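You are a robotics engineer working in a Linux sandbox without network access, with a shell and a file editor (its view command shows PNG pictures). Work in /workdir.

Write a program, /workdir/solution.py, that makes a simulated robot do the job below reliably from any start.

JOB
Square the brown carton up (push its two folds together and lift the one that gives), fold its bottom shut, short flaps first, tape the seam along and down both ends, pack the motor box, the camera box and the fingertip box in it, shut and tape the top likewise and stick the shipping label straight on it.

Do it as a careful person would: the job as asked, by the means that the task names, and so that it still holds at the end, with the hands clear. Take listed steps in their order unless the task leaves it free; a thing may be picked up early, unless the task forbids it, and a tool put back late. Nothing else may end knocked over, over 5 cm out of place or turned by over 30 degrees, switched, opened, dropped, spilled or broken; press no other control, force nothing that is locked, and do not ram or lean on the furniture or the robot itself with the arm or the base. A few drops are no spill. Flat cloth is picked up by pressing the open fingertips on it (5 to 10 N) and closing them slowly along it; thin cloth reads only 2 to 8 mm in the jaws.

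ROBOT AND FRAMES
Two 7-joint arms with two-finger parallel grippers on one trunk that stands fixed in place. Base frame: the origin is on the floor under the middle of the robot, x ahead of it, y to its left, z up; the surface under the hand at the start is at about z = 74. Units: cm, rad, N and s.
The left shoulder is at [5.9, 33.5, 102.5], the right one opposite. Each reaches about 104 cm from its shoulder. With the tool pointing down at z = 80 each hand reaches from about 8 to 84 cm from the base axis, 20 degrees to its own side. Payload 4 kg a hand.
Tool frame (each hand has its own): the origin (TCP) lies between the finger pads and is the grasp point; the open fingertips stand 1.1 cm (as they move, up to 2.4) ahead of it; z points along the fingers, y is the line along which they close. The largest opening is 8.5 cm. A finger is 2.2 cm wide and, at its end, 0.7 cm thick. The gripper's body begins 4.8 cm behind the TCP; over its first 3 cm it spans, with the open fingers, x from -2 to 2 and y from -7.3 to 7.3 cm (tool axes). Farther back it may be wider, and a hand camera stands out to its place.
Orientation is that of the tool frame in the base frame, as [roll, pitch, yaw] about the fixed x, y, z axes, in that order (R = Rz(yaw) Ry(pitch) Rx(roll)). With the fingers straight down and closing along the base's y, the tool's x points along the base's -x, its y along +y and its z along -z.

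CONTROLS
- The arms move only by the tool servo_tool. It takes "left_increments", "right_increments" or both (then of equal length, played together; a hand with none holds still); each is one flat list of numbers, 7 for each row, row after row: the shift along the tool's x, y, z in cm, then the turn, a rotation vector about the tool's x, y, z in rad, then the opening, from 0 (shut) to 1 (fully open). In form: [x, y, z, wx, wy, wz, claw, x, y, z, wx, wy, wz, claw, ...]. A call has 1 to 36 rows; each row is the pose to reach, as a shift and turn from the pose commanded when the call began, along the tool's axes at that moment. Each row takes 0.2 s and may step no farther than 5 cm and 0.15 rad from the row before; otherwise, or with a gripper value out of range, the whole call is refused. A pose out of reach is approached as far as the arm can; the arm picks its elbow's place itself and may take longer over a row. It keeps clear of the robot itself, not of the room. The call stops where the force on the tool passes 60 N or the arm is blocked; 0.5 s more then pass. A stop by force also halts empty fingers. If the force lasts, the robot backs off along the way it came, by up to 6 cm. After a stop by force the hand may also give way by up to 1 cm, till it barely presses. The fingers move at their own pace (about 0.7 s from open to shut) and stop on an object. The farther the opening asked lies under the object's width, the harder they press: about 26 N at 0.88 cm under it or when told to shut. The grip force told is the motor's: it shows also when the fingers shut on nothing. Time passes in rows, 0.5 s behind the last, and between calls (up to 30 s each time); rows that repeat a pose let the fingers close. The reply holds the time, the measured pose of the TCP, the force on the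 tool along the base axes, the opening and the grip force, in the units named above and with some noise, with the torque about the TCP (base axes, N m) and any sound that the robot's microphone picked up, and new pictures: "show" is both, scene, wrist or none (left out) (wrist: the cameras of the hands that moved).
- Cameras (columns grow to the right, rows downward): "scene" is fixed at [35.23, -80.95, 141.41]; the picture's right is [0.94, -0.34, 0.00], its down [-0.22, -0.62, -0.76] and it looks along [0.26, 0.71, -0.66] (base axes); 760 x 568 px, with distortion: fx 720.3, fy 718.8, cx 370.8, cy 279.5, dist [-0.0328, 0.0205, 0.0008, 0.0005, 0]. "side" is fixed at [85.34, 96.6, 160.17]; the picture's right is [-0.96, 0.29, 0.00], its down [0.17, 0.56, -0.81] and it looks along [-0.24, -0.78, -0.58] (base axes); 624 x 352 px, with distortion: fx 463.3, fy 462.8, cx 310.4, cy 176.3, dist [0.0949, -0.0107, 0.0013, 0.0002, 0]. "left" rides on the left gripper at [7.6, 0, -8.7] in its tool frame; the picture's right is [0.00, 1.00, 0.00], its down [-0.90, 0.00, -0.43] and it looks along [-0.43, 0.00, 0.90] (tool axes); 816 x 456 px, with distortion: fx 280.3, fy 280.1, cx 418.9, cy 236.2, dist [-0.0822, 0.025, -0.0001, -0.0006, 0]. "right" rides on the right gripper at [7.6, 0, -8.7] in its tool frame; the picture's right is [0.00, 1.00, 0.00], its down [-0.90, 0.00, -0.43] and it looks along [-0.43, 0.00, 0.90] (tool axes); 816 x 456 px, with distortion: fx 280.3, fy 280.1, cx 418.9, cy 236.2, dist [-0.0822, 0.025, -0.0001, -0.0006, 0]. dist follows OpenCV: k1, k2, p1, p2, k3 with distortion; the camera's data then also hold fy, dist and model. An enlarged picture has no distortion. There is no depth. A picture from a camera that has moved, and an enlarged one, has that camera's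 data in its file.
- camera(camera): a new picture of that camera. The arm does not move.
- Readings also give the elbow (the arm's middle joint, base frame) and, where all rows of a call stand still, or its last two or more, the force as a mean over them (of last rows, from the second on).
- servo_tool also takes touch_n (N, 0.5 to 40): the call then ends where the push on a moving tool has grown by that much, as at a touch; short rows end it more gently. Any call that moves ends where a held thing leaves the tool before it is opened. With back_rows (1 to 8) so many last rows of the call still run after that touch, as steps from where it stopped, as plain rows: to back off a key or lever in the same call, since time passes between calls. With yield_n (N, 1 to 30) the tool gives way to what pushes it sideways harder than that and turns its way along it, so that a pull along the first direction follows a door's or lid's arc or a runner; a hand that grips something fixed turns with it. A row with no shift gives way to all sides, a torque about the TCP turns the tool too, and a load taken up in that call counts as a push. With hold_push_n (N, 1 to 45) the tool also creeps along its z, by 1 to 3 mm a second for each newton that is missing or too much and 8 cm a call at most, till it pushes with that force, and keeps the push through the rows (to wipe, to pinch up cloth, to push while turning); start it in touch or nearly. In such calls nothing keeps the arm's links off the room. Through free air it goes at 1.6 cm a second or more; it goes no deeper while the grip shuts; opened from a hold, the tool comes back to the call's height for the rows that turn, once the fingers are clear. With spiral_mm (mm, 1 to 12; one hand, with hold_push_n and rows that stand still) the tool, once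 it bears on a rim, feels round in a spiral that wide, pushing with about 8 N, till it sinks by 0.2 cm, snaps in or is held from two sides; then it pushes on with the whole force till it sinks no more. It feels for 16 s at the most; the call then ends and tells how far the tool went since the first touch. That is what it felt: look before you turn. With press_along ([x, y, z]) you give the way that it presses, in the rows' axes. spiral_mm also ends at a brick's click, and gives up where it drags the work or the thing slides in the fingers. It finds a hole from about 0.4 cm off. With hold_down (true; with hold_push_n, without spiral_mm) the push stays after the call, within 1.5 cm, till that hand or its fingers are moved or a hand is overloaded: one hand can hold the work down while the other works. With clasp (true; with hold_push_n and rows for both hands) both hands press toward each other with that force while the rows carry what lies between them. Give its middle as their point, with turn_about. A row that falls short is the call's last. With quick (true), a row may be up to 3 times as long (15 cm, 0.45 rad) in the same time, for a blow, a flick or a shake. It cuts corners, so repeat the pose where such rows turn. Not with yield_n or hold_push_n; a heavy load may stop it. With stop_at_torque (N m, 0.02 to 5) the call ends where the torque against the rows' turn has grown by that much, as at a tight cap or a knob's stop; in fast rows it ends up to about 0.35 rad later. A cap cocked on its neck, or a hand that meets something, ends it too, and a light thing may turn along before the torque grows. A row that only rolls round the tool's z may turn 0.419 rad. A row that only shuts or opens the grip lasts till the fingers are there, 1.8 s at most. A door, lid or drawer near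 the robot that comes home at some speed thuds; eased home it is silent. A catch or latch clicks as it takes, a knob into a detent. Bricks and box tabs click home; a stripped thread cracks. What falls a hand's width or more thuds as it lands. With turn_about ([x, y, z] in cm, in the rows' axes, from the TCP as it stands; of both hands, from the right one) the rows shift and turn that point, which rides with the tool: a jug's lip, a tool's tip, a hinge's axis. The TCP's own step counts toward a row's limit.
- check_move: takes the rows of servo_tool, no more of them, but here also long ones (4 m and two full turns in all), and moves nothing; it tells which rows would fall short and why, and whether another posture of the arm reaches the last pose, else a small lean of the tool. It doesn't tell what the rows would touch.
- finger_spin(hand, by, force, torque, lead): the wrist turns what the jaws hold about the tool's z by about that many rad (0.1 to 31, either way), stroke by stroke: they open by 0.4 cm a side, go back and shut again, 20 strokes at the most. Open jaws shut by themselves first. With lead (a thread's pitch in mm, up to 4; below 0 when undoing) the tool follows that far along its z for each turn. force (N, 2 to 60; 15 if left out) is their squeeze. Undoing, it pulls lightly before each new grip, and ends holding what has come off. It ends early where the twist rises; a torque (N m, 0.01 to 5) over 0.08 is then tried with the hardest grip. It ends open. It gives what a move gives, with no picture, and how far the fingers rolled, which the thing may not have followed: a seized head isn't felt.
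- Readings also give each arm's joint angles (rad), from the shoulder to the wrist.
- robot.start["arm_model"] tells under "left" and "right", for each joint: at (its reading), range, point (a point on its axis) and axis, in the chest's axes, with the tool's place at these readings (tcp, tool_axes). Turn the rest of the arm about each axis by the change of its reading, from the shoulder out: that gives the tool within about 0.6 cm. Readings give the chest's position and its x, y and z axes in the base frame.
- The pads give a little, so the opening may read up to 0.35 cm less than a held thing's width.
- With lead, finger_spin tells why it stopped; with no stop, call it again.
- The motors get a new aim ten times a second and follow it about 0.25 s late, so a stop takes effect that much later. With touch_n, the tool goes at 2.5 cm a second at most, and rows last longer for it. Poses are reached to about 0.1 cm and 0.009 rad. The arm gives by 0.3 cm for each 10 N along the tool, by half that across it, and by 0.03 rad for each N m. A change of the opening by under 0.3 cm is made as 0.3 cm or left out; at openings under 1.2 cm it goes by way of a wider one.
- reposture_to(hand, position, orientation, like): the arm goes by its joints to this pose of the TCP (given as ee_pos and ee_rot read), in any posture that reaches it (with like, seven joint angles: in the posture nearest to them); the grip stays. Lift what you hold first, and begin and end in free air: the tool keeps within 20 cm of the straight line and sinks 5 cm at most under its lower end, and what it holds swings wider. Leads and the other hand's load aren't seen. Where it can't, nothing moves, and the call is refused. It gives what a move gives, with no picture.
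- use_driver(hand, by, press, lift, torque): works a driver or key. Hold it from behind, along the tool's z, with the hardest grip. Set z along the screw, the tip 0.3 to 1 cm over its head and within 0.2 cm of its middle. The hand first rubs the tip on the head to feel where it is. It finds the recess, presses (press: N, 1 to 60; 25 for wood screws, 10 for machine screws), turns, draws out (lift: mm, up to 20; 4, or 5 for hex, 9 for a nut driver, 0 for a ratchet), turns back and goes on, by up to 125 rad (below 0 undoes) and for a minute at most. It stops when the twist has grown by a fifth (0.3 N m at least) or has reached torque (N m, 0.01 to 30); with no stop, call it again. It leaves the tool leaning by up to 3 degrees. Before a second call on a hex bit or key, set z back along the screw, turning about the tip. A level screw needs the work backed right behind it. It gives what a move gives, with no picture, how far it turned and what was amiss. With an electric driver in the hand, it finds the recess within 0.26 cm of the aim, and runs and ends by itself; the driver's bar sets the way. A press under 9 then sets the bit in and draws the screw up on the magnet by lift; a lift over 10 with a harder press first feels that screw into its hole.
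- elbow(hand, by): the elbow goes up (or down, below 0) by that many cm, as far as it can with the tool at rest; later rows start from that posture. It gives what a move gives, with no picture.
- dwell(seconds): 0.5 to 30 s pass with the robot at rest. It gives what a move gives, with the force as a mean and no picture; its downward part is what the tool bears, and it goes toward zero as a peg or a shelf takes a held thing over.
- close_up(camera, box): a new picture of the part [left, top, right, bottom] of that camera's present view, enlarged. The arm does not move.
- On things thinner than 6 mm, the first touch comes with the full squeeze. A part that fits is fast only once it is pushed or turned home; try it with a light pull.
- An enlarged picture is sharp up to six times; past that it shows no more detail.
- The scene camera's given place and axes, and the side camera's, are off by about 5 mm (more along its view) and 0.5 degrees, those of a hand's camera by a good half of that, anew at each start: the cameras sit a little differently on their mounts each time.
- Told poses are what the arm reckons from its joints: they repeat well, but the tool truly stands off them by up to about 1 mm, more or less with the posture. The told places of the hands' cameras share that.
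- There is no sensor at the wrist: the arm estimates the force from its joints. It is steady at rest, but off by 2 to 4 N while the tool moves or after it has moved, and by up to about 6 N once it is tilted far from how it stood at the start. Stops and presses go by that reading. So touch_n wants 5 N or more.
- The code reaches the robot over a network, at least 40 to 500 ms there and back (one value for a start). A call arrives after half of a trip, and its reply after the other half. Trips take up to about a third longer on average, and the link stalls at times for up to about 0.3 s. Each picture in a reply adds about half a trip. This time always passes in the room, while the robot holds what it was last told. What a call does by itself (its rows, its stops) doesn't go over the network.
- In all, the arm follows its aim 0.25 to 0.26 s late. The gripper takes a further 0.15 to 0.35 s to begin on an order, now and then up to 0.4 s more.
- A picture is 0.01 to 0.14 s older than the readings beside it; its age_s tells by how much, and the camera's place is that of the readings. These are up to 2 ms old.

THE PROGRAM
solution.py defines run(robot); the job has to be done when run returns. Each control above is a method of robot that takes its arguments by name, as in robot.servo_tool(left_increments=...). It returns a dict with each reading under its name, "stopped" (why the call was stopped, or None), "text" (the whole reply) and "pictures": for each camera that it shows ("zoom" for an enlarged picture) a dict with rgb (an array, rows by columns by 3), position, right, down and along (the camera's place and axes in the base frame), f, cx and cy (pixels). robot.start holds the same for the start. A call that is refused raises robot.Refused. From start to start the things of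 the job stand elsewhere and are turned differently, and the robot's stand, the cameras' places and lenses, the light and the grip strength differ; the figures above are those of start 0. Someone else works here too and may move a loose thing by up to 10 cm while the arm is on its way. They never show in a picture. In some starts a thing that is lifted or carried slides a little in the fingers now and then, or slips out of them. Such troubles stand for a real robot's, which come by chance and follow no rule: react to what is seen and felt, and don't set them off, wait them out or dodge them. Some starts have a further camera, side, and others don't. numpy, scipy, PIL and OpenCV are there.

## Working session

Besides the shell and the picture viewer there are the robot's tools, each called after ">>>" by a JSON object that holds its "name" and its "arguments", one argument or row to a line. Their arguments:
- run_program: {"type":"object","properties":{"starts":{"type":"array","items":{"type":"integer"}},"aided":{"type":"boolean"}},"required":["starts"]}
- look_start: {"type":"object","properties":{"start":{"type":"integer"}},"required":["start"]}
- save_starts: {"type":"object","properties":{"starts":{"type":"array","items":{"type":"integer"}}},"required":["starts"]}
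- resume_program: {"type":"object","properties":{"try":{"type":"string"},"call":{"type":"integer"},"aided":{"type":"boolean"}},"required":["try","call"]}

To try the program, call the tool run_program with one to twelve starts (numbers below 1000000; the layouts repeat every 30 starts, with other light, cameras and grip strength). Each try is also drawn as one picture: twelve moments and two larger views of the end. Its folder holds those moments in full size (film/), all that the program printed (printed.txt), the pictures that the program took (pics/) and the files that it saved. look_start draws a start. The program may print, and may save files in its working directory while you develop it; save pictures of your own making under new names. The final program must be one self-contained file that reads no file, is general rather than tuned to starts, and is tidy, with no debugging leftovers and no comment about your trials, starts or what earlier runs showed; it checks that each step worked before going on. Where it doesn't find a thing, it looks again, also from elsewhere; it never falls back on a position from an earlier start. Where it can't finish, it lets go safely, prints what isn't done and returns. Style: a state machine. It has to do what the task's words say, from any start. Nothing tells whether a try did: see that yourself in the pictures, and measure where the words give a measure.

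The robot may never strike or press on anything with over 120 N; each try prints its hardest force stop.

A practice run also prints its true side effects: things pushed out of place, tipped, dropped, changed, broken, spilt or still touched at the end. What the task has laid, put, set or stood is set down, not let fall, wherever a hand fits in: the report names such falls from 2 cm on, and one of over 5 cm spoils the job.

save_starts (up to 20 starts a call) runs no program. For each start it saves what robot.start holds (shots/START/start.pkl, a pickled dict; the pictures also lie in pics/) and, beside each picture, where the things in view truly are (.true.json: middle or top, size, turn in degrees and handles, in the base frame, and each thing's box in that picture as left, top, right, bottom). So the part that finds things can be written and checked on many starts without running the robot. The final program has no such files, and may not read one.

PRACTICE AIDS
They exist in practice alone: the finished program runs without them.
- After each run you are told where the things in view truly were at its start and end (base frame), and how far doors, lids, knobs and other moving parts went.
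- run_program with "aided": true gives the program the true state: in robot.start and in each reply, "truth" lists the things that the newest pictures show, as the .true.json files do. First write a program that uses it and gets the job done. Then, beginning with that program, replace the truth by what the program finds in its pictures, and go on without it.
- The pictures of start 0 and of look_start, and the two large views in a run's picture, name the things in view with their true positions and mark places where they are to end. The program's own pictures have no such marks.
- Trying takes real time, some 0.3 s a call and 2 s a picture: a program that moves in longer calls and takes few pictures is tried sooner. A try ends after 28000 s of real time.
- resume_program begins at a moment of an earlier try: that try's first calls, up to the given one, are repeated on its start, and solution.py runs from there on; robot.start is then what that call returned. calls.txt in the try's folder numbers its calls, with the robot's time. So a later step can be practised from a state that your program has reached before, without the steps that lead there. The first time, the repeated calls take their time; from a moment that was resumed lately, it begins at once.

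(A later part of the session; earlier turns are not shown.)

```bash
cd /workdir && cat parts/e_paths.py
```

```text
# ------------------------------------------------------------------------------------------------- paths

CAMERA = np.array([7.6, 0, -8.7])
Grip = namedtuple("Grip", "along high lean")
GUN_GRIP = Grip(-5.8, 0.5, 45.0)
GUN_BALLS = np.array([(ROLL[0] + 2.7 * cos(a), ROLL[1] + 2.7 * sin(a), 0, 2.9) for a in range(0, 360, 60)]
                     + [(*ROLLER[:2], z, 1.4) for z in (-1.4, 1.4)] + [(11, -2.5, 0, 2.6)] + [(x, -1.75, 0, 1.6) for x in (-14, -11)])
# The roller's way, for a shut carton, stretch by stretch: along u, above the top, and the gun's slope.
TAPE_WAY = {"near": [(-18, 5, 80), (-14, -7.5, 86)], "start": [(-11.5, -7.5, 86)], "foot": [(-11.5, -4.5, 84)],
            "up": [(-11.5, -1, 82), (-11.5, 0, 80), (-11.1, 0.5, 78), (-10.2, 0.75, 75)],
            "first third": [(-3, 0.7, 62)], "second third": [(3.5, 0.6, 52)], "last third": [(10, 0.5, 42)],
            "over": [(11.6, 0.8, 42), (12.6, 0.7, 42), (12.7, -0.2, 42), (11.6, -1, 42)], "down": [(11.6, -3.3, 42)],
            "cut": [(11.6, -5.4, 42), (11.6, -5.4, 52)], "away": [(14.5, -5.4, 50), (14, 6, 55)]}
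# How the left hand holds the carton meanwhile: ahead of the gun, beside it, and behind it.
TAPE_HOLDS = {"ahead": dict(spots=[(7, 0)], turns=[0], leans=[35, 45, 55], cameras=[-1, 1], opening=1.0, depth=1.3),
              "beside": dict(spots=[(5, 7.2), (0, 7.2), (-4, 7.2)], turns=[15, 30, 50], leans=[50, 63], cameras=[-1], opening=0.0, depth=1.1),
              "behind": dict(spots=[(-7, 0), (-3, 0), (-5, 2.5), (-1, 3.5)], turns=[0, 20, 40], leans=[30, 18, 45], cameras=[-1, 1], opening=1.0, depth=1.4)}
# Where each box goes: along u, and the choices along v.
SLOTS = {"motor box": (3.3, (4.0,)), "camera box": (3.3, (-4.3,)), "fingertip box": (-3.3, (-2.0, 0.0, 2.0))}
CARTON_FLOOR = 0.8


def above(pose, height):
    return shifted(pose, Z * height)


def edge_at(point, R, towards, opening=0.0, short=0.0):
    """Like tips_at, for that edge of the fingertips which faces a direction."""
    return shifted(tips_at(point, R, opening, short), -R[:, 0] * 1.1 * np.sign(R[:, 0] @ towards))


def sights(target, azimuth, elevation, distance, rolls=(0, 90, 180, 270)):
    """Options for a hand whose camera looks at a point from about that direction."""
    options = []
    for aside, higher, roll in product((-25, 0, 25), (-10, 0, 12), rolls):
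        out, up = yawed(azimuth + aside) @ X, elevation + higher
        back = out * cos(up) + Z * sin(up)
        R = aimed(-back, Z * cos(up) - out * sin(up)) @ rot(Z, roll) @ rot(Y, 12)
        options.append((abs(aside) / 40 + abs(higher) / 25, [Pose(target + back * distance - R @ CAMERA, R, 0.5)]))
    return options


def resting_on(point, R, opening=0.0):
    """The pose that puts the lowest edge of the fingertips at the level of a point, above it."""
    return above(tips_at(point, R, opening), 1.1 * abs(R[2, 0]) + 0.7 * abs(R[2, 1]))


def on_bench(point, height):
    return np.array([point[0], point[1], TABLE + height])


def drag_options(hand, shoulder, start, goal):
    """A fingertip presses on the flat carton and goes along with it."""
    options = []
    for (u, v), lean, roll in product(((13, 0), (13, -7), (8, -7)), (5, 22, 40), (0, 90, 180, 270)):
        points = [on_bench(carton.at(SIDE[hand] * u, v), 0.55) for carton in (start, goal)]
        R = leaning(unit((shoulder - points[0]) * [1, 1, 0]), lean) @ rot(Z, roll)
        first, last = (resting_on(point, yawed(turn) @ R) for point, turn in zip(points, (0, goal.yaw - start.yaw)))
        options.append((lean / 30 + (13 - u - v) / 12, [above(first, 12), above(first, 1.5), first, last, above(last, 12)]))
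    return options


def opening_options(hand, carton, shift):
    """The left fingertip stops the left fold while the right one pushes the right fold in and lifts it.

    Both hands go `shift` to the right with the open carton.
    """
    stages = [(2, 0), (3, 1.4), (6, 1.4), (15, 1.3), (30, 0.7), (45, 0.5), (60, 0.5), (75, 0.5), (92, 0.5), (70, 0.3), (50, 0.3), (32, -0.3), (24, -1.2)]
    u, options = carton.u, []
    slides = [-u * shift * share for share in (0, 0, 0, 0, 0, 0.3, 0.7, 1, 1, 1, 1, 1, 1)]

    def left_fold(skew, press, v, camera, tilt):
        lean = np.interp(skew, [15, 60], [6, 30 if camera > 0 else 45])
        R = rot(u, np.interp(skew, [15, 45], [0, -tilt])) @ leaning(u, lean, camera)
        return edge_at(on_bench(carton.at(20.1 - press, v), 0.2 + 2.2 * (sin(lean) - sin(6)) + 0.7 * abs(R[2, 1])), R, -u)

    def right_fold(skew, press, v):
        hinge, push = on_bench(carton.at(-1.9, v), 0.65), 0.45 * skew
        point = hinge + u * (press * cos(push) - 18.2 * cos(skew)) + Z * (18.2 * sin(skew) - 0.6 * press * sin(push))
        return edge_at(point, leaning(u, np.interp(skew, [2, 90], [6, 35]), -1), u, short=1.0)

    for v, camera, tilt in product((0, -2, 2, -3.6, 3.6), *(((1, -1), (0, 22)) if hand == "left" else ((-1,), (0,)))):
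        if hand == "left":
            outside, path = left_fold(0, -1.5, v, camera, 0), [left_fold(*stage, v, camera, tilt) for stage in stages]
        else:
            outside, path = edge_at(on_bench(carton.at(-21.6, v), 0.3), leaning(u, 6, -1), u), [right_fold(*stage, v) for stage in stages]
        path = [shifted(pose, slide) for pose, slide in zip(path, slides)]
        options.append((abs(v) / 4 + tilt / 40, [above(outside, 14), above(outside, 1.8), outside, *path, above(path[-1], 14)]))
    return options


def behind_right_wall(carton, skew, v, lean, camera):
    """The right fingertip hooked behind the upper edge of the lying carton's right wall, with the walls at that angle."""
    def up_the_wall(angle):
        return Z * sin(angle) - carton.u * cos(angle)

    edge = on_bench(carton.at(HALF_V * cos(carton.skew) - HALF_U, v), 0.25) + up_the_wall(skew) * 18.5 + up_the_wall(skew - 90) * BOARD / 2
    return edge_at(edge - up_the_wall(max(skew, 90 - lean)) * 2.6, leaning(carton.u, -lean, camera), carton.u)


def overbend_options(hand, carton):
    """The left fingertip pins the lowest bottom flap while the right one folds the walls far past square."""
    options = []
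    if hand == "right":
        for v, lean, camera in product((0, -2.5), (20, 10), (-1, 1)):
            path = [behind_right_wall(carton, skew, v, lean, camera) for skew in (*np.linspace(carton.skew, 131, 7), 141, 110, 78)]
            clear = shifted(path[0], -carton.u * 2.6)
            options.append((abs(v) / 4 + (20 - lean) / 10, [above(clear, 10), clear, clear, *path, *[above(path[-1], 10)] * 2]))
        return options
    for u, turn, (lean, camera) in product((-2, -4.5), (0, 10, 22, -10), ((44, 1), (48, 1), (62, -1))):
        out = yawed(-turn) @ -carton.v
        pin = edge_at(on_bench(carton.at(9.1 * cos(carton.skew) + u, -12.5), BOARD - 0.95), leaning(out, lean, camera), -Z)
        ready, away = shifted(pin, out * 2.5 + Z * 2.8), shifted(pin, out * 7 + Z * 14)
        options.append((abs(turn - 10) / 40 - (u + 2) / 8 + (lean - 44) / 16, [away, ready, *[pin] * 11, ready, away]))
    return options


def carry_stages(start, goal):
    return [start._replace(**dict(zip(("x", "y", "yaw", "roll"), values))) for values in np.linspace(start[:4], goal[:4], 7)]


def carry_options(hand, start, goal):
    """Two fingertips on each end wall lift the carton, roll it and set it down."""
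    roll, options = goal.roll - start.roll, []
    frames = [(carton.centre, yawed(carton.yaw), carton.roll - start.roll) for carton in carry_stages(start, goal)]
    for lean, (splay, camera) in product((-85, -70, -55, -40, -25), ((35, 1), (45, 1), (56, 1), (50, -1), (60, -1))):
        def clasp(stage, half, lift):
            centre, R, rolled = frames[stage]
            out, back = R[:, 1] * SIDE[hand], R @ rot(Y, lean + rolled + (max(-roll, 0) if roll else 45)) @ Z
            tool = aimed(-back * cos(splay) - out * sin(splay), out * camera)
            return edge_at(centre + out * half + Z * lift, tool, -out, 0.5)

        options.append((0, [clasp(0, 14.5, 13), clasp(0, 14, 0), clasp(0, 10.7, 0), *(clasp(stage, 10.7, 2) for stage in range(7)),
                            clasp(6, 10.7, 0.7), clasp(6, 10.7, -0.2), clasp(6, 14, 0), clasp(6, 14.5, 13)]))
    return options


def on_flap(hinge, out, angle, radius, R, short):
    """A fingertip on the outside of a flap that stands at that angle from upright."""
    return tips_at(hinge + (Z * cos(angle) - out * sin(angle)) * radius + (out * cos(angle) + Z * sin(angle)) * 1.35, R, short=short)


def short_flap_options(hand, carton, angle):
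    """A fingertip folds a short flap that far in, so that its crease takes a set."""
    out, options = carton.u * SIDE[hand], []
    hinge, angles = carton.at(up=5.3) + out * 11, [-20, *np.linspace(0, angle, 9), *np.linspace(angle, 50, 5)[1:]]
    for tilt in (0, 10):
        path = [on_flap(hinge, out, a, 6.5, rot(carton.u, -tilt) @ leaning(out, np.interp(a, [0, 90, 120, 140, 160], [45, 20, 15, 7, 0])), 0.8) for a in angles]
        options.append((tilt / 10, [above(path[0], 10), *path, above(path[-1], 12)]))
    return options


def long_flap_options(hand, carton, u, angle, cameras=(1,)):
    """A fingertip folds a long flap down and lets it rise again: the left hand the near one, the right hand the far one."""
    out, options = -carton.v * SIDE[hand], []
    hinge = carton.at(u * SIDE[hand], up=5.1) + out * 9.2
    angles = [-20, 0, 15, 30, 50, 70, angle, 70, 35]
    for lean, tilt, camera in product((0, 12, -12), (14, 26), cameras):
        R = rot(carton.v, -tilt * SIDE[hand]) @ leaning(out, lean + (30 if hand == "left" else 0), camera)
        path = [on_flap(hinge, out, a, np.interp(a, [-20, 0, 15, 30, 90], [7.6, 7.8, 7.3, 6.8, 5.5]), R, 1.0) for a in angles]
        options.append((abs(lean) / 20 + tilt / 25, [above(path[0], 9), *path, above(path[-1], 9)]))
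    return options


def short_flap_hold(carton):
    """The open right hand presses both short flaps down, on the far half of the opening."""
    down = tips_at(carton.at(v=4, up=SHORT_HINGE + 0.55), aimed(-Z, -carton.v), 1.0)
    return [above(down, 13), above(down, 4), down]


def hold_options(carton, spots, turns, leans, cameras, opening, depth):
    """The left fingertips press on the shut flaps; the hand leans to the left, and by `turn` to the far side."""
    options = []
    for (u, v), turn, lean, camera in product(spots, turns, leans, cameras):
        down = resting_on(carton.at(u, v, SHUT_TOP - depth), leaning(yawed(-turn) @ carton.u, lean, camera), opening)
        options.append((abs(lean - leans[0]) / 20 + abs(v - spots[0][1]) / 3, [above(down, 6 + 7 * opening), above(down, depth + 1.2), down]))
    return options


def hand_on_gun(grip):
    """The right hand's place and orientation in the gun's own axes."""
    return np.array([grip.along, -1.75, grip.high]), leaning(-X, grip.lean, -1)


def holding_gun(origin, axes, grip, opening=0.0):
    p, R = hand_on_gun(grip)
    return Pose(origin + axes @ p, axes @ R, opening)


def gun_taking(place, grip, opening):
    down = holding_gun(*frame_of(place, GUN_LEVEL), grip, opening)
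    return [above(down, 17), above(down, 5), down]


def gun_load(grip):
    p, R = hand_on_gun(grip)
    return np.c_[(GUN_BALLS[:, :3] - p) @ R, GUN_BALLS[:, 3]]


def taping(carton, way, grip):
    path = []
    for u, up, slope in way:
        x, y = -carton.u * cos(slope) - Z * sin(slope), Z * cos(slope) - carton.u * sin(slope)
        axes = np.stack([x, y, np.cross(x, y)], 1)
        path.append(holding_gun(carton.at(u, up=SHUT_TOP + up) - axes @ ROLLER, axes, grip))
    return path


def holding_box(name, place, lean, offset, margin, raised=0.0):
    """A hand round a box, its camera along the box's x and leaning that way, `margin` wider open than the box."""
    _, width, height = BOXES[name]
    origin, R = frame_of(place, TABLE + raised + height - 0.3)
    return Pose(origin + R[:, 0] * offset, leaning(R[:, 0], lean), (width + margin) / STROKE)


def pull_options(point, shift):
    """A fingertip presses on a point and draws it along."""
    options = []
    for (way, lean), roll in product([(0, 0), *product((90, 135, 180, 225, 270), (25,))], range(0, 360, 45)):
        down = resting_on(point - Z * 0.35, leaning(yawed(way) @ X, lean) @ rot(Z, roll))
        options.append((lean / 25, [above(down, 12), above(down, 1.5), down, shifted(down, shift), shifted(down, shift + Z * 12)]))
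    return options


def box_load(name, lean, offset):
    length, width, height = BOXES[name]
    centres = [(x - offset, 0, 0.3 - height / 2) for x in np.array([-1, 0, 1]) * (length / 2 - 1.5)]
    return np.c_[np.array(centres) @ leaning(X, lean), np.full(3, width / 2 + 0.5)]


def holding_label(edge, way, back, up, pitch, turn, camera, opening):
    """A hand whose flat jaws hold the label's near strip; the tips are `back` before and `up` above a point."""
    fingers = way * cos(pitch) - Z * sin(pitch)
    R = aimed(fingers, np.cross(Z, way) * camera) @ rot(Y, turn * camera)
    return Pose(edge - way * back + Z * up - R[:, 2] * finger_reach(0), R, opening)


def label_taking(place, turn, camera):
    origin, R = frame_of(place, FEEDER_TOP + 0.15)
    return [holding_label(origin - R[:, 0] * (LABEL_LENGTH / 2 - 1.5), R[:, 0], back, up, pitch, turn, camera, opening)
            for back, up, pitch, opening in ((5, 9, 15, 0.3), (4, 1, 15, 0.3), (0, 0, 15, 0.3), (-0.3, 2, 25, 0), (1, 5, 25, 0), (6, 9, 25, 0), (7, 15, 25, 0))]


def label_laying(middle, way, turn, camera):
    return [holding_label(middle + way * LABEL_LENGTH / 2, way, back, up, pitch, turn, camera, opening)
            for back, up, pitch, opening in ((7.5, 14, 25, 0), (7.5, 6.7, 25, 0), (8.6, 4.5, 25, 0), (9.3, 2.8, 25, 0), (9.6, 1.8, 28, 0),
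                                             (14, 2.2, 28, 0.25), (16, 12, 28, 0.25))]


def press_options(points, out):
    """A fingertip presses on some points in turn."""
    options = []
    for turn, lean, camera in product((0, 40, -40), (25, 12), (1, -1)):
        R = leaning(yawed(turn) @ out, lean, camera)
        downs = [resting_on(point - Z * 0.6, R) for point in points]
        path = [pose for down in downs for pose in (above(down, 1.8), down, above(down, 1.8))]
        options.append((abs(turn) / 80, [above(path[0], 9), *path, above(path[-1], 9)]))
    return options
```

```bash
cd /workdir && sed -n 1,430p parts/f_job.py
```

```text
# --------------------------------------------------------------------------------------------------- job

# Where the arms reach all round the carton with ease, and the narrower range in which they can tape it: middle and spread.
HANDY = np.array([[47.0, -19.0, 8.0], [10, 12, 16]])
HANDY_FOR_TAPE = np.array([[48.0, -18.0, 17.0], [5, 8, 7]])
SHIFTS = (0, 3, 6, 9)
FLAPS = dict.fromkeys(("left", "right", "near", "far"), 8)
STEPS = ["square the carton", "fold the bottom shut", "tape the bottom", *(f"pack the {name}" for name in BOXES),
         "shut the top", "tape the top", "stick the label on"]


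def moved(first, second, period=360):
    """Whether two places differ by more than looking twice would explain."""
    return np.hypot(first.x - second.x, first.y - second.y) > 1.2 or abs(wrap(first.yaw - second.yaw, period)) > 8


def skewed(carton, skew):
    """The lying carton with its walls at another angle and its lowest wall where it is."""
    x, y, _ = carton.at(HALF_V * (cos(carton.skew) - cos(skew)))
    return carton._replace(x=x, y=y, skew=skew)


def opened_up(flat, shift):
    x, y, _ = flat.at(-shift)
    return skewed(flat._replace(x=x, y=y), 28)


class Job:
    """The state machine. Each state looks first, acts, and returns the next state; on Trouble it is tried again."""

    def __init__(self, robot):
        self.rig = Rig(robot)
        self.mounts, self.gains = dict.fromkeys(HANDS, np.zeros(6)), dict.fromkeys(HANDS, np.ones(3))
        self.bench, self.carton, self.places, self.packed = None, None, {}, {}
        self.held, self.grip = {}, None
        self.gun_home, self.strips, self.taped = None, [], False
        self.visits, self.troubles, self.troubled, self.done = Counter(), Counter(), False, []

    def run(self, state="survey"):
        while state:
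            try:
                self.visits[state] += 1
                if self.visits[state] > 16:
                    break
                state, self.troubled = getattr(self, state)(), False
            except (Trouble, self.rig.robot.Refused) as trouble:
                print(f"{state}: {trouble}")
                key = state, len(self.done)
                self.troubles[key] += 1
                self.troubled = True
                self.back_off()
                if self.troubles[key] > 3:
                    break
        self.let_go()
        missing = [step for step in STEPS if step not in self.done]
        print("Not done: " + ", ".join(missing) + "." if missing else "The carton is packed, taped and labelled.")

    def finished(self, step):
        if step not in self.done:
            self.done.append(step)

    def emptied(self, hand):
        self.held.pop(hand, None)
        self.rig.load[hand] = NO_LOAD

    # Keeping clear

    def things(self, *but):
        return [solid for name, place in self.places.items() if name not in but and name not in self.held.values()
                for solid in blocks_of(name, place)]

    def around(self, *but):
        """The blocks of everything but the carton and the things named."""
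        return self.bench.blocks + self.things(*but)

    def everything(self, *but):
        return self.around(*but) + [self.carton.bounds()]

    def back_off(self):
        """Draws the hands back and up from wherever they were interrupted."""
        for hand in HANDS:
            self.rig.resync(hand)
            pose = self.rig.aim[hand]
            if pose.p[2] < 108:
                back = shifted(pose, -pose.R[:, 2] * 2)
                for _ in range(2):
                    if not self.rig.move({hand: [back, above(back, min(16, 109 - pose.p[2]))]}, cm=2):
                        break

    def let_go(self):
        """Puts down what is still held and takes both hands away from the work."""
        try:
            if self.held.get("right") == "gun":
                self.return_gun()
            for hand in HANDS if self.carton else ():
                self.rig.park(hand, self.everything())
        except (Trouble, self.rig.robot.Refused) as trouble:
            print(f"clearing away: {trouble}")

    # Looking

    def snap(self, hand, load_hidden=True):
        picture = self.rig.note(self.rig.robot.camera(camera=hand))["pictures"][hand]
        view = View(picture, np.vstack([self.rig.balls(each, self.rig.load[each] if load_hidden else NO_LOAD) for each in HANDS]))
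        view.calibrate(self.mounts[hand], self.gains[hand])
        return view

    def look(self, options, blocks=None):
        """Pictures from the best of the options given for one hand or both."""
        blocks = blocks or self.everything()
        if len(options) == 2:
            plans = self.rig.plan_both(options, blocks)
        else:
            plans = {hand: self.rig.plan(hand, choices, blocks, load=self.rig.load[hand]) for hand, choices in options.items()}
        self.rig.begin(plans, blocks, settle=False)
        return [self.snap(hand) for hand in options]

    def watch(self, *guesses, **steps):
        """Looks at the carton from both sides and measures its place and the angles named in `steps`."""
        for azimuth, elevation, distance in ((105, 52, 42), (135, 62, 48)):
            views = self.look({hand: sights(self.carton.centre, self.carton.yaw + SIDE[hand] * azimuth, elevation, distance)
                               for hand in HANDS if hand not in self.held})
            match = Match(views, Carton.shape, self.things())
            fits = [match.fit(guess, {"x": 3, "y": 3, "yaw": 8, **steps}, 6) for guess in guesses or [self.carton]]
            carton = max(fits, key=lambda fit: match.tally(fit)[0] if -5 < fit.skew < 135 else -np.inf)
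            if match.agreement(carton) > 0.88:
                self.carton = carton
                return views
        raise Trouble("the carton is not seen as it should be")

    def confirm(self, *hands):
        """A last look from where the hands stand ready: the carton must still be where it was measured."""
        match = Match([self.snap(hand) for hand in hands or HANDS], Carton.shape, self.things())
        carton = match.fit(self.carton, {"x": 2, "y": 2, "yaw": 6}, 3, hold=600)
        if moved(carton, self.carton):
            self.carton = carton
            raise Trouble("the carton has been moved")

    def make_sure(self, name, hand):
        """A last look from where a hand stands ready: the thing must still be where it was found."""
        known = self.places[name]
        if not self.see(name, [self.snap(hand)]) or moved(known, self.places[name], 180 if name in BOXES else 360):
            raise Trouble(f"the {name} has been moved")

    def look_for(self, name):
        """Finds a thing anew: from above its last place, then from farther off and other sides."""
        last = self.places[name]
        hand = "left" if last.y > self.carton.y else "right"
        for azimuth, elevation, distance in ((160, 74, 32), (100, 65, 44), (200, 60, 44)):
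            views = self.look({hand: sights(np.array([last.x, last.y, KINDS[name].level]), SIDE[hand] * azimuth, elevation, distance)})
            if self.see(name, views):
                return self.places[name]
        raise Trouble(f"the {name} is not seen")

    def see(self, name, views):
        """Updates a thing's place from pictures; False if they do not show it."""
        hiding = self.carton.blocks() if self.carton else []
        if name in BOXES:
            hiding += [solid for other in ("gun", "label") if other in self.places for solid in blocks_of(other, self.places[other])]
        place = find(name, views, hiding)
        if place:
            self.places[name] = place
            if name == "label":
                self.places["feeder"] = place
        return place is not None

    def look_round(self):
        """Brings the places of the loose things up to date; those not seen keep their last place."""
        for hand, names in (("left", [name for name in ("label", *BOXES) if name in self.places]), ("right", ["gun"])):
            middle = np.mean([(*self.places[name][:2], TABLE + 3) for name in names], 0)
            views = self.look({hand: sights(middle, SIDE[hand] * 120, 72, 42)})
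            for name in names:
                self.see(name, views)

    def survey(self):
        """Looks over the bench from several sides, finds how the cameras sit on their mounts, and finds the things."""
        rig, again = self.rig, self.visits["survey"] - 1
        unknown = [MAST, block((80, 0, 88), np.eye(3), (42, 200, 30)), block((45, 0, 80), np.eye(3), (60, 200, 14))]
        rig.play({hand: [opened(above(rig.aim[hand], max(0, 107 - rig.aim[hand].p[2])), 1.0)] for hand in HANDS})
        views = {hand: [self.snap(hand)] for hand in HANDS}
        for x, azimuth, elevation, roll in ((42, 180, 78, 180), (52, 170, 58, 180), (48, 90, 74, 0)):
            options = {hand: [option for option in sights(np.array([x, y + again * 5 * (-1) ** again, 76.0]), SIDE[hand] * azimuth, elevation, 47, (roll,))]
                       for hand, y in (("left", 10), ("right", -42))}
            for hand, view in zip(HANDS, self.look(options, unknown)):
                views[hand].append(view)
        self.mounts, self.gains = find_mounts(views), {hand: colour_gain(views[hand]) for hand in HANDS}
        for hand in HANDS:
            for view in views[hand]:
                view.calibrate(self.mounts[hand], self.gains[hand])
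        views = views["left"] + views["right"]
        self.bench, self.places = find_bench(views), {}
        unseen = [name for name in ("gun", "label", *BOXES) if not self.see(name, views)]
        roll = find_tape_roll(views)
        if roll:
            self.places["tape roll"] = roll
        carton = find_flat_carton(views, self.things())
        unseen += ["bench"] * (self.bench is None) + ["carton"] * (carton is None)
        if unseen:
            raise Trouble("not seen: " + ", ".join(unseen))
        self.carton = carton
        return "place_flat"

    # Squaring the carton

    def placings(self, carton, places, wanted, front=0.5):
        """The cost of standing a carton at places: too near other things, or over the bench's edge."""
        gap, nearest = carton.gaps(places, self.around())
        return crowding(gap, wanted) + 3 * np.maximum(self.bench.front + front - nearest, 0)

    def opening_costs(self, places):
        """Rough costs (places, SHIFTS) of opening the flat carton at places and sliding it right meanwhile."""
        flat, u = self.carton, np.c_[-sin(places[:, 2]), cos(places[:, 2]), np.zeros(len(places))]

        def finger_gaps(reach, heights):
            balls = [[[*on_bench(place + along * reach + [aside, 0, 0], height), 1.3] for height in heights]
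                     for aside in (-3, 0, 3) for place, along in zip(places, u)]
            return gap_to_blocks(np.array(balls), self.around()).reshape(3, -1).max(0)

        cost = self.placings(flat, places, 2) + crowding(finger_gaps(22.7, (1.5, 4)), 2) + crowding(finger_gaps(-22.7, (1.5, 4)), 2)
        totals = []
        for shift in SHIFTS:
            front = places + u * (9.1 - shift)
            totals.append(self.placings(flat._replace(skew=135), front + u * 6.5, 2.5) + self.placings(flat._replace(skew=22), front - u * 8.6, 2.5)
                          + crowding(finger_gaps(-21.5 - shift, (7.5,)), 2) + np.linalg.norm(front[:, :2] - [49, -18], axis=1) ** 2 / 100 + shift / 12)
        return (cost + np.abs(places[:, 2]) / 10)[:, None] + np.transpose(totals)

    def opening_plans(self, flat, shift):
        return self.rig.plan_both({hand: opening_options(hand, flat, shift) for hand in HANDS}, self.around(), tried=5)

    def best_opening(self, places, tries):
        """The best way to open and square the flat carton at one of some places: its cost, the carton there, and the shift."""
        def cost_at(way):
            flat = self.carton.moved_to(way)
            return cost_of(lambda: self.opening_plans(flat, way[3]), lambda: self.squaring_plans(opened_up(flat, way[3])))

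        ways = np.array([(*place, shift) for place in places for shift in SHIFTS])
        cost, row = best_place(ways, self.opening_costs(places).ravel(), cost_at, tries, 7)
        return cost, self.carton.moved_to(ways[row or 0]), ways[row or 0, 3]

    def place_flat(self):
        """Drags the flat carton to where there is room to open it, unless it lies there."""
        if self.visits["place_flat"] > 1:
            self.watch()
        here = self.best_opening(np.array([self.carton[:3]]), 3)[0]
        if here < 7 + 2 * self.visits["place_flat"]:
            return "open_up"
        places = np.array(list(product(np.arange(self.bench.front + 15, self.bench.front + 23, 1.2), np.arange(-44, -12, 1.2), (-6, 0, 6))))
        cost, goal, _ = self.best_opening(places, 6)
        if min(here, cost) == np.inf:
            raise Trouble("there is no room to open the carton")
        if here < cost + 1.5 * self.visits["place_flat"]:
            return "open_up"
        plans = self.rig.plan_both({hand: drag_options(hand, self.rig.arms[hand].shoulder, self.carton, goal) for hand in HANDS}, self.around())
        self.start(plans)
        self.play(plans, 1, 2)
        self.play(plans, 2, 3, cm=0.5, rest=1)
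        self.play(plans, 3, 4, cm=1.2, rad=0.04)
        self.carton = goal
        self.play(plans, 4, 5)
        return "place_flat"

    def start(self, plans):
        """Brings the hands to the starts of their plans and makes sure of the carton."""
        self.rig.begin(plans, self.everything())
        self.confirm(*plans)

    def play(self, plans, first, end=None, **options):
        self.rig.play({hand: plan.path[first:end] for hand, plan in plans.items()}, **options)

    def open_up(self):
        """Pushes the two folds together and lifts the right one, which gives."""
        if self.visits["open_up"] > 1:
            self.watch(self.carton._replace(skew=FLAT), self.carton._replace(skew=25), skew=8)
            if self.carton.skew > 16:
                return "square"
            self.carton = self.carton._replace(skew=max(self.carton.skew, FLAT))
        cost, _, shift = self.best_opening(np.array([self.carton[:3]]), 3)
        if cost == np.inf:
            return "place_flat"
        plans = self.opening_plans(self.carton, shift)
        self.start(plans)
        self.play(plans, 1, 2, cm=3)
        self.play(plans, 2, 7, cm=0.5, rad=0.05)
        self.play(plans, 7, 12, cm=1.2, rad=0.06, rest=5)
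        self.play(plans, 12, 16, cm=1.2, rad=0.06)
        self.carton = opened_up(self.carton, shift)
        self.play(plans, 16)
        return "square"

    def squaring_plans(self, carton):
        swept = [solid for skew in np.linspace(carton.skew, 135, 4) for solid in skewed(carton, skew).blocks()[5:8]]
        return self.rig.pair({"left": self.rig.rate("left", overbend_options("left", carton), self.around() + swept, tried=12),
                              "right": self.rig.rate("right", overbend_options("right", carton), self.around())})

    def square(self):
        """Folds the walls far past square and holds them there, since they spring back, until they rest square."""
        self.watch(*(skewed(self.carton, skew) for skew in (30, 60, 90)), skew=12)
        if self.carton.skew < 16:
            return "open_up"
        if self.carton.skew > 86:
            self.finished("square the carton")
            return "turn"
        plans = self.squaring_plans(self.carton)
        self.start(plans)
        self.play(plans, 1, 2, cm=2.5)
        self.play(plans, 2, 3, cm=0.6, rest=1)
        self.play(plans, 3, 10, cm=1.2, rest=2)
        for pose in between(*plans["right"].path[9:11], 7):
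            if np.linalg.norm(self.rig.force("right")) < 13:
                self.rig.play({"right": [pose]}, rest=2)
        self.rig.wait(5)
        self.play(plans, 11, 13, cm=1.5)
        self.carton = skewed(self.carton, 90)
        self.play(plans, 13, cm=3)
        return "square"

    # Turning it over

    def station(self, roll, *works):
        """The best place for the carton in that attitude; works make the plans for what is to be done there, the last first."""
        carton, (middle, spread) = self.carton._replace(roll=roll), HANDY_FOR_TAPE if self.taping_plans in works else HANDY
        places = np.array(list(product(np.arange(38, 60, 2.0), np.arange(-36, -6, 2.0), (0, 7, 13, 18, 24))))
        rough = self.placings(carton, places, 7, -0.5) + (((places - middle) / spread) ** 2).sum(1)

        def cost_at(place):
            goal = carton.moved_to(place)
            swept = max(self.placings(stage, [stage[:3]], 2, -9)[0] for stage in carry_stages(self.carton, goal)[1:-1])
            return swept + cost_of(*(partial(work, goal) for work in (*works, partial(self.carry_plans, self.carton))))

        cost, row = best_place(places, rough, cost_at, 8, 3 + 4.8 * len(works))
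        if row is not None:
            return carton.moved_to(places[row])
        if len(works) < 2:
            raise Trouble("there is no place to work on the carton")
        return self.station(roll, *works[1:])

    def carry_plans(self, start, goal):
        return self.rig.plan_both({hand: carry_options(hand, start, goal) for hand in HANDS}, self.around(), tried=10)

    def rolling_plans(self, carton):
        return self.carry_plans(carton, carton._replace(roll=carton.roll + (-90 if carton.sealed else 90)))

    def carry(self, goal):
        plans = self.carry_plans(self.carton, goal)
        self.start(plans)
        self.play(plans, 1, 2)
        self.play(plans, 2, 3, cm=0.7, rest=2)
        self.carton = goal
        self.play(plans, 3, 11, cm=1.5, rad=0.08)
        self.play(plans, 11, 12, cm=0.3)
        self.rig.release({hand: plan.path[12:13] for hand, plan in plans.items()}, cm=0.7)
        self.play(plans, 13)

    def turn(self):
        """Rolls the carton by quarter turns till the end to be worked on is up."""
        wanted = -90 if self.carton.sealed else 90
        if self.carton.sealed:
            views = self.watch()
            self.carton = Match(views, Carton.shape, self.things()).fit(as_tape_tells(views, self.carton), {"x": 1, "y": 1, "yaw": 3, **FLAPS})
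        elif self.visits["turn"] > 1:
            self.watch(self.carton, self.carton._replace(roll=90 - self.carton.roll))
        if self.carton.roll == wanted:
            return "pack" if self.carton.sealed else "fold_short"
        roll = self.carton.roll + np.sign(wanted) * 90
        works = {90: (self.taping_plans, self.bottom_plans, self.short_plans), 0: (self.rolling_plans,),
                 -90: (self.taping_plans, self.top_plans, self.short_plans, self.packing_plans)}
        self.make_room(self.rolling_plans)
        self.carry(self.station(roll, *works[roll]))
        return "turn"

    def make_room(self, work):
        """Moves the carton to a better place if the arms can hardly do a work on it where it stands."""
        key = work.__name__, len(self.done)
        if cost_of(partial(work, self.carton)) > 12 + 6 * self.visits[key]:
            self.visits[key] += 1
            self.carry(self.station(self.carton.roll, work))
            self.watch()

    # Folding the flaps

    def short_plans(self, carton):
        return self.rig.plan_both({hand: short_flap_options(hand, carton, 120 if carton.sealed else 163) for hand in HANDS}, self.around())

    def fold_short(self):
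        """Folds both short flaps at once, so that the carton stays put; the bottom's so far that they stay in."""
        sealed = self.carton.sealed
        views = self.watch(left=15, right=15)
        if not sealed and min(self.carton.left, self.carton.right) > 45:
            self.carton = self.carton._replace(**{hand: short_flap_angle(views, self.carton, SIDE[hand]) for hand in HANDS})
        if min(self.carton.left, self.carton.right) > (52 if sealed else 87):
            return "fold_top" if sealed else "fold_bottom"
        self.make_room(self.short_plans)
        plans = self.short_plans(self.carton)
        self.start(plans)
        self.play(plans, 1, 2)
        self.play(plans, 2, 11, cm=1.3)
        self.rig.wait(3)
        self.carton = self.carton.folded(63 if sealed else 95, 0)
        self.play(plans, 11, cm=2.5)
        return "fold_short"

    def flaps_folded(self):
        self.watch(near=15, far=15)
        return min(self.carton.near, self.carton.far) > 38

    def bottom_plans(self, carton):
        return self.rig.plan_both({hand: long_flap_options(hand, carton, 1.5, 96) for hand in HANDS}, self.around())

    def fold_bottom(self):
        """Folds both long flaps at once over the short ones."""
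        if self.visits["fold_bottom"] > 1 and self.flaps_folded():
            self.finished("fold the bottom shut")
            return "fetch_gun"
        self.make_room(self.bottom_plans)
        plans = self.bottom_plans(self.carton)
        self.start(plans)
        self.play(plans, 1, 2)
        self.play(plans, 2, 8, cm=1.3)
        self.rig.wait(2)
        self.carton = self.carton.folded(92, 50)
        self.play(plans, 8, cm=2.5)
        return "fold_bottom"

    def top_plans(self, carton):
        """Plans for the left hand at the near flap, the right one on the short flaps, and the right one at the far flap."""
        hold, nears = short_flap_hold(carton), long_flap_options("left", carton, 4, 95)
        plans = self.rig.plan_both({"left": [(cost, path[:2] + path[1:8]) for cost, path in nears],
                                    "right": [(0, hold + [opened(hold[-1], 0.62)] * 5 + [opened(hold[0], 0.62)])]}, self.around())
```

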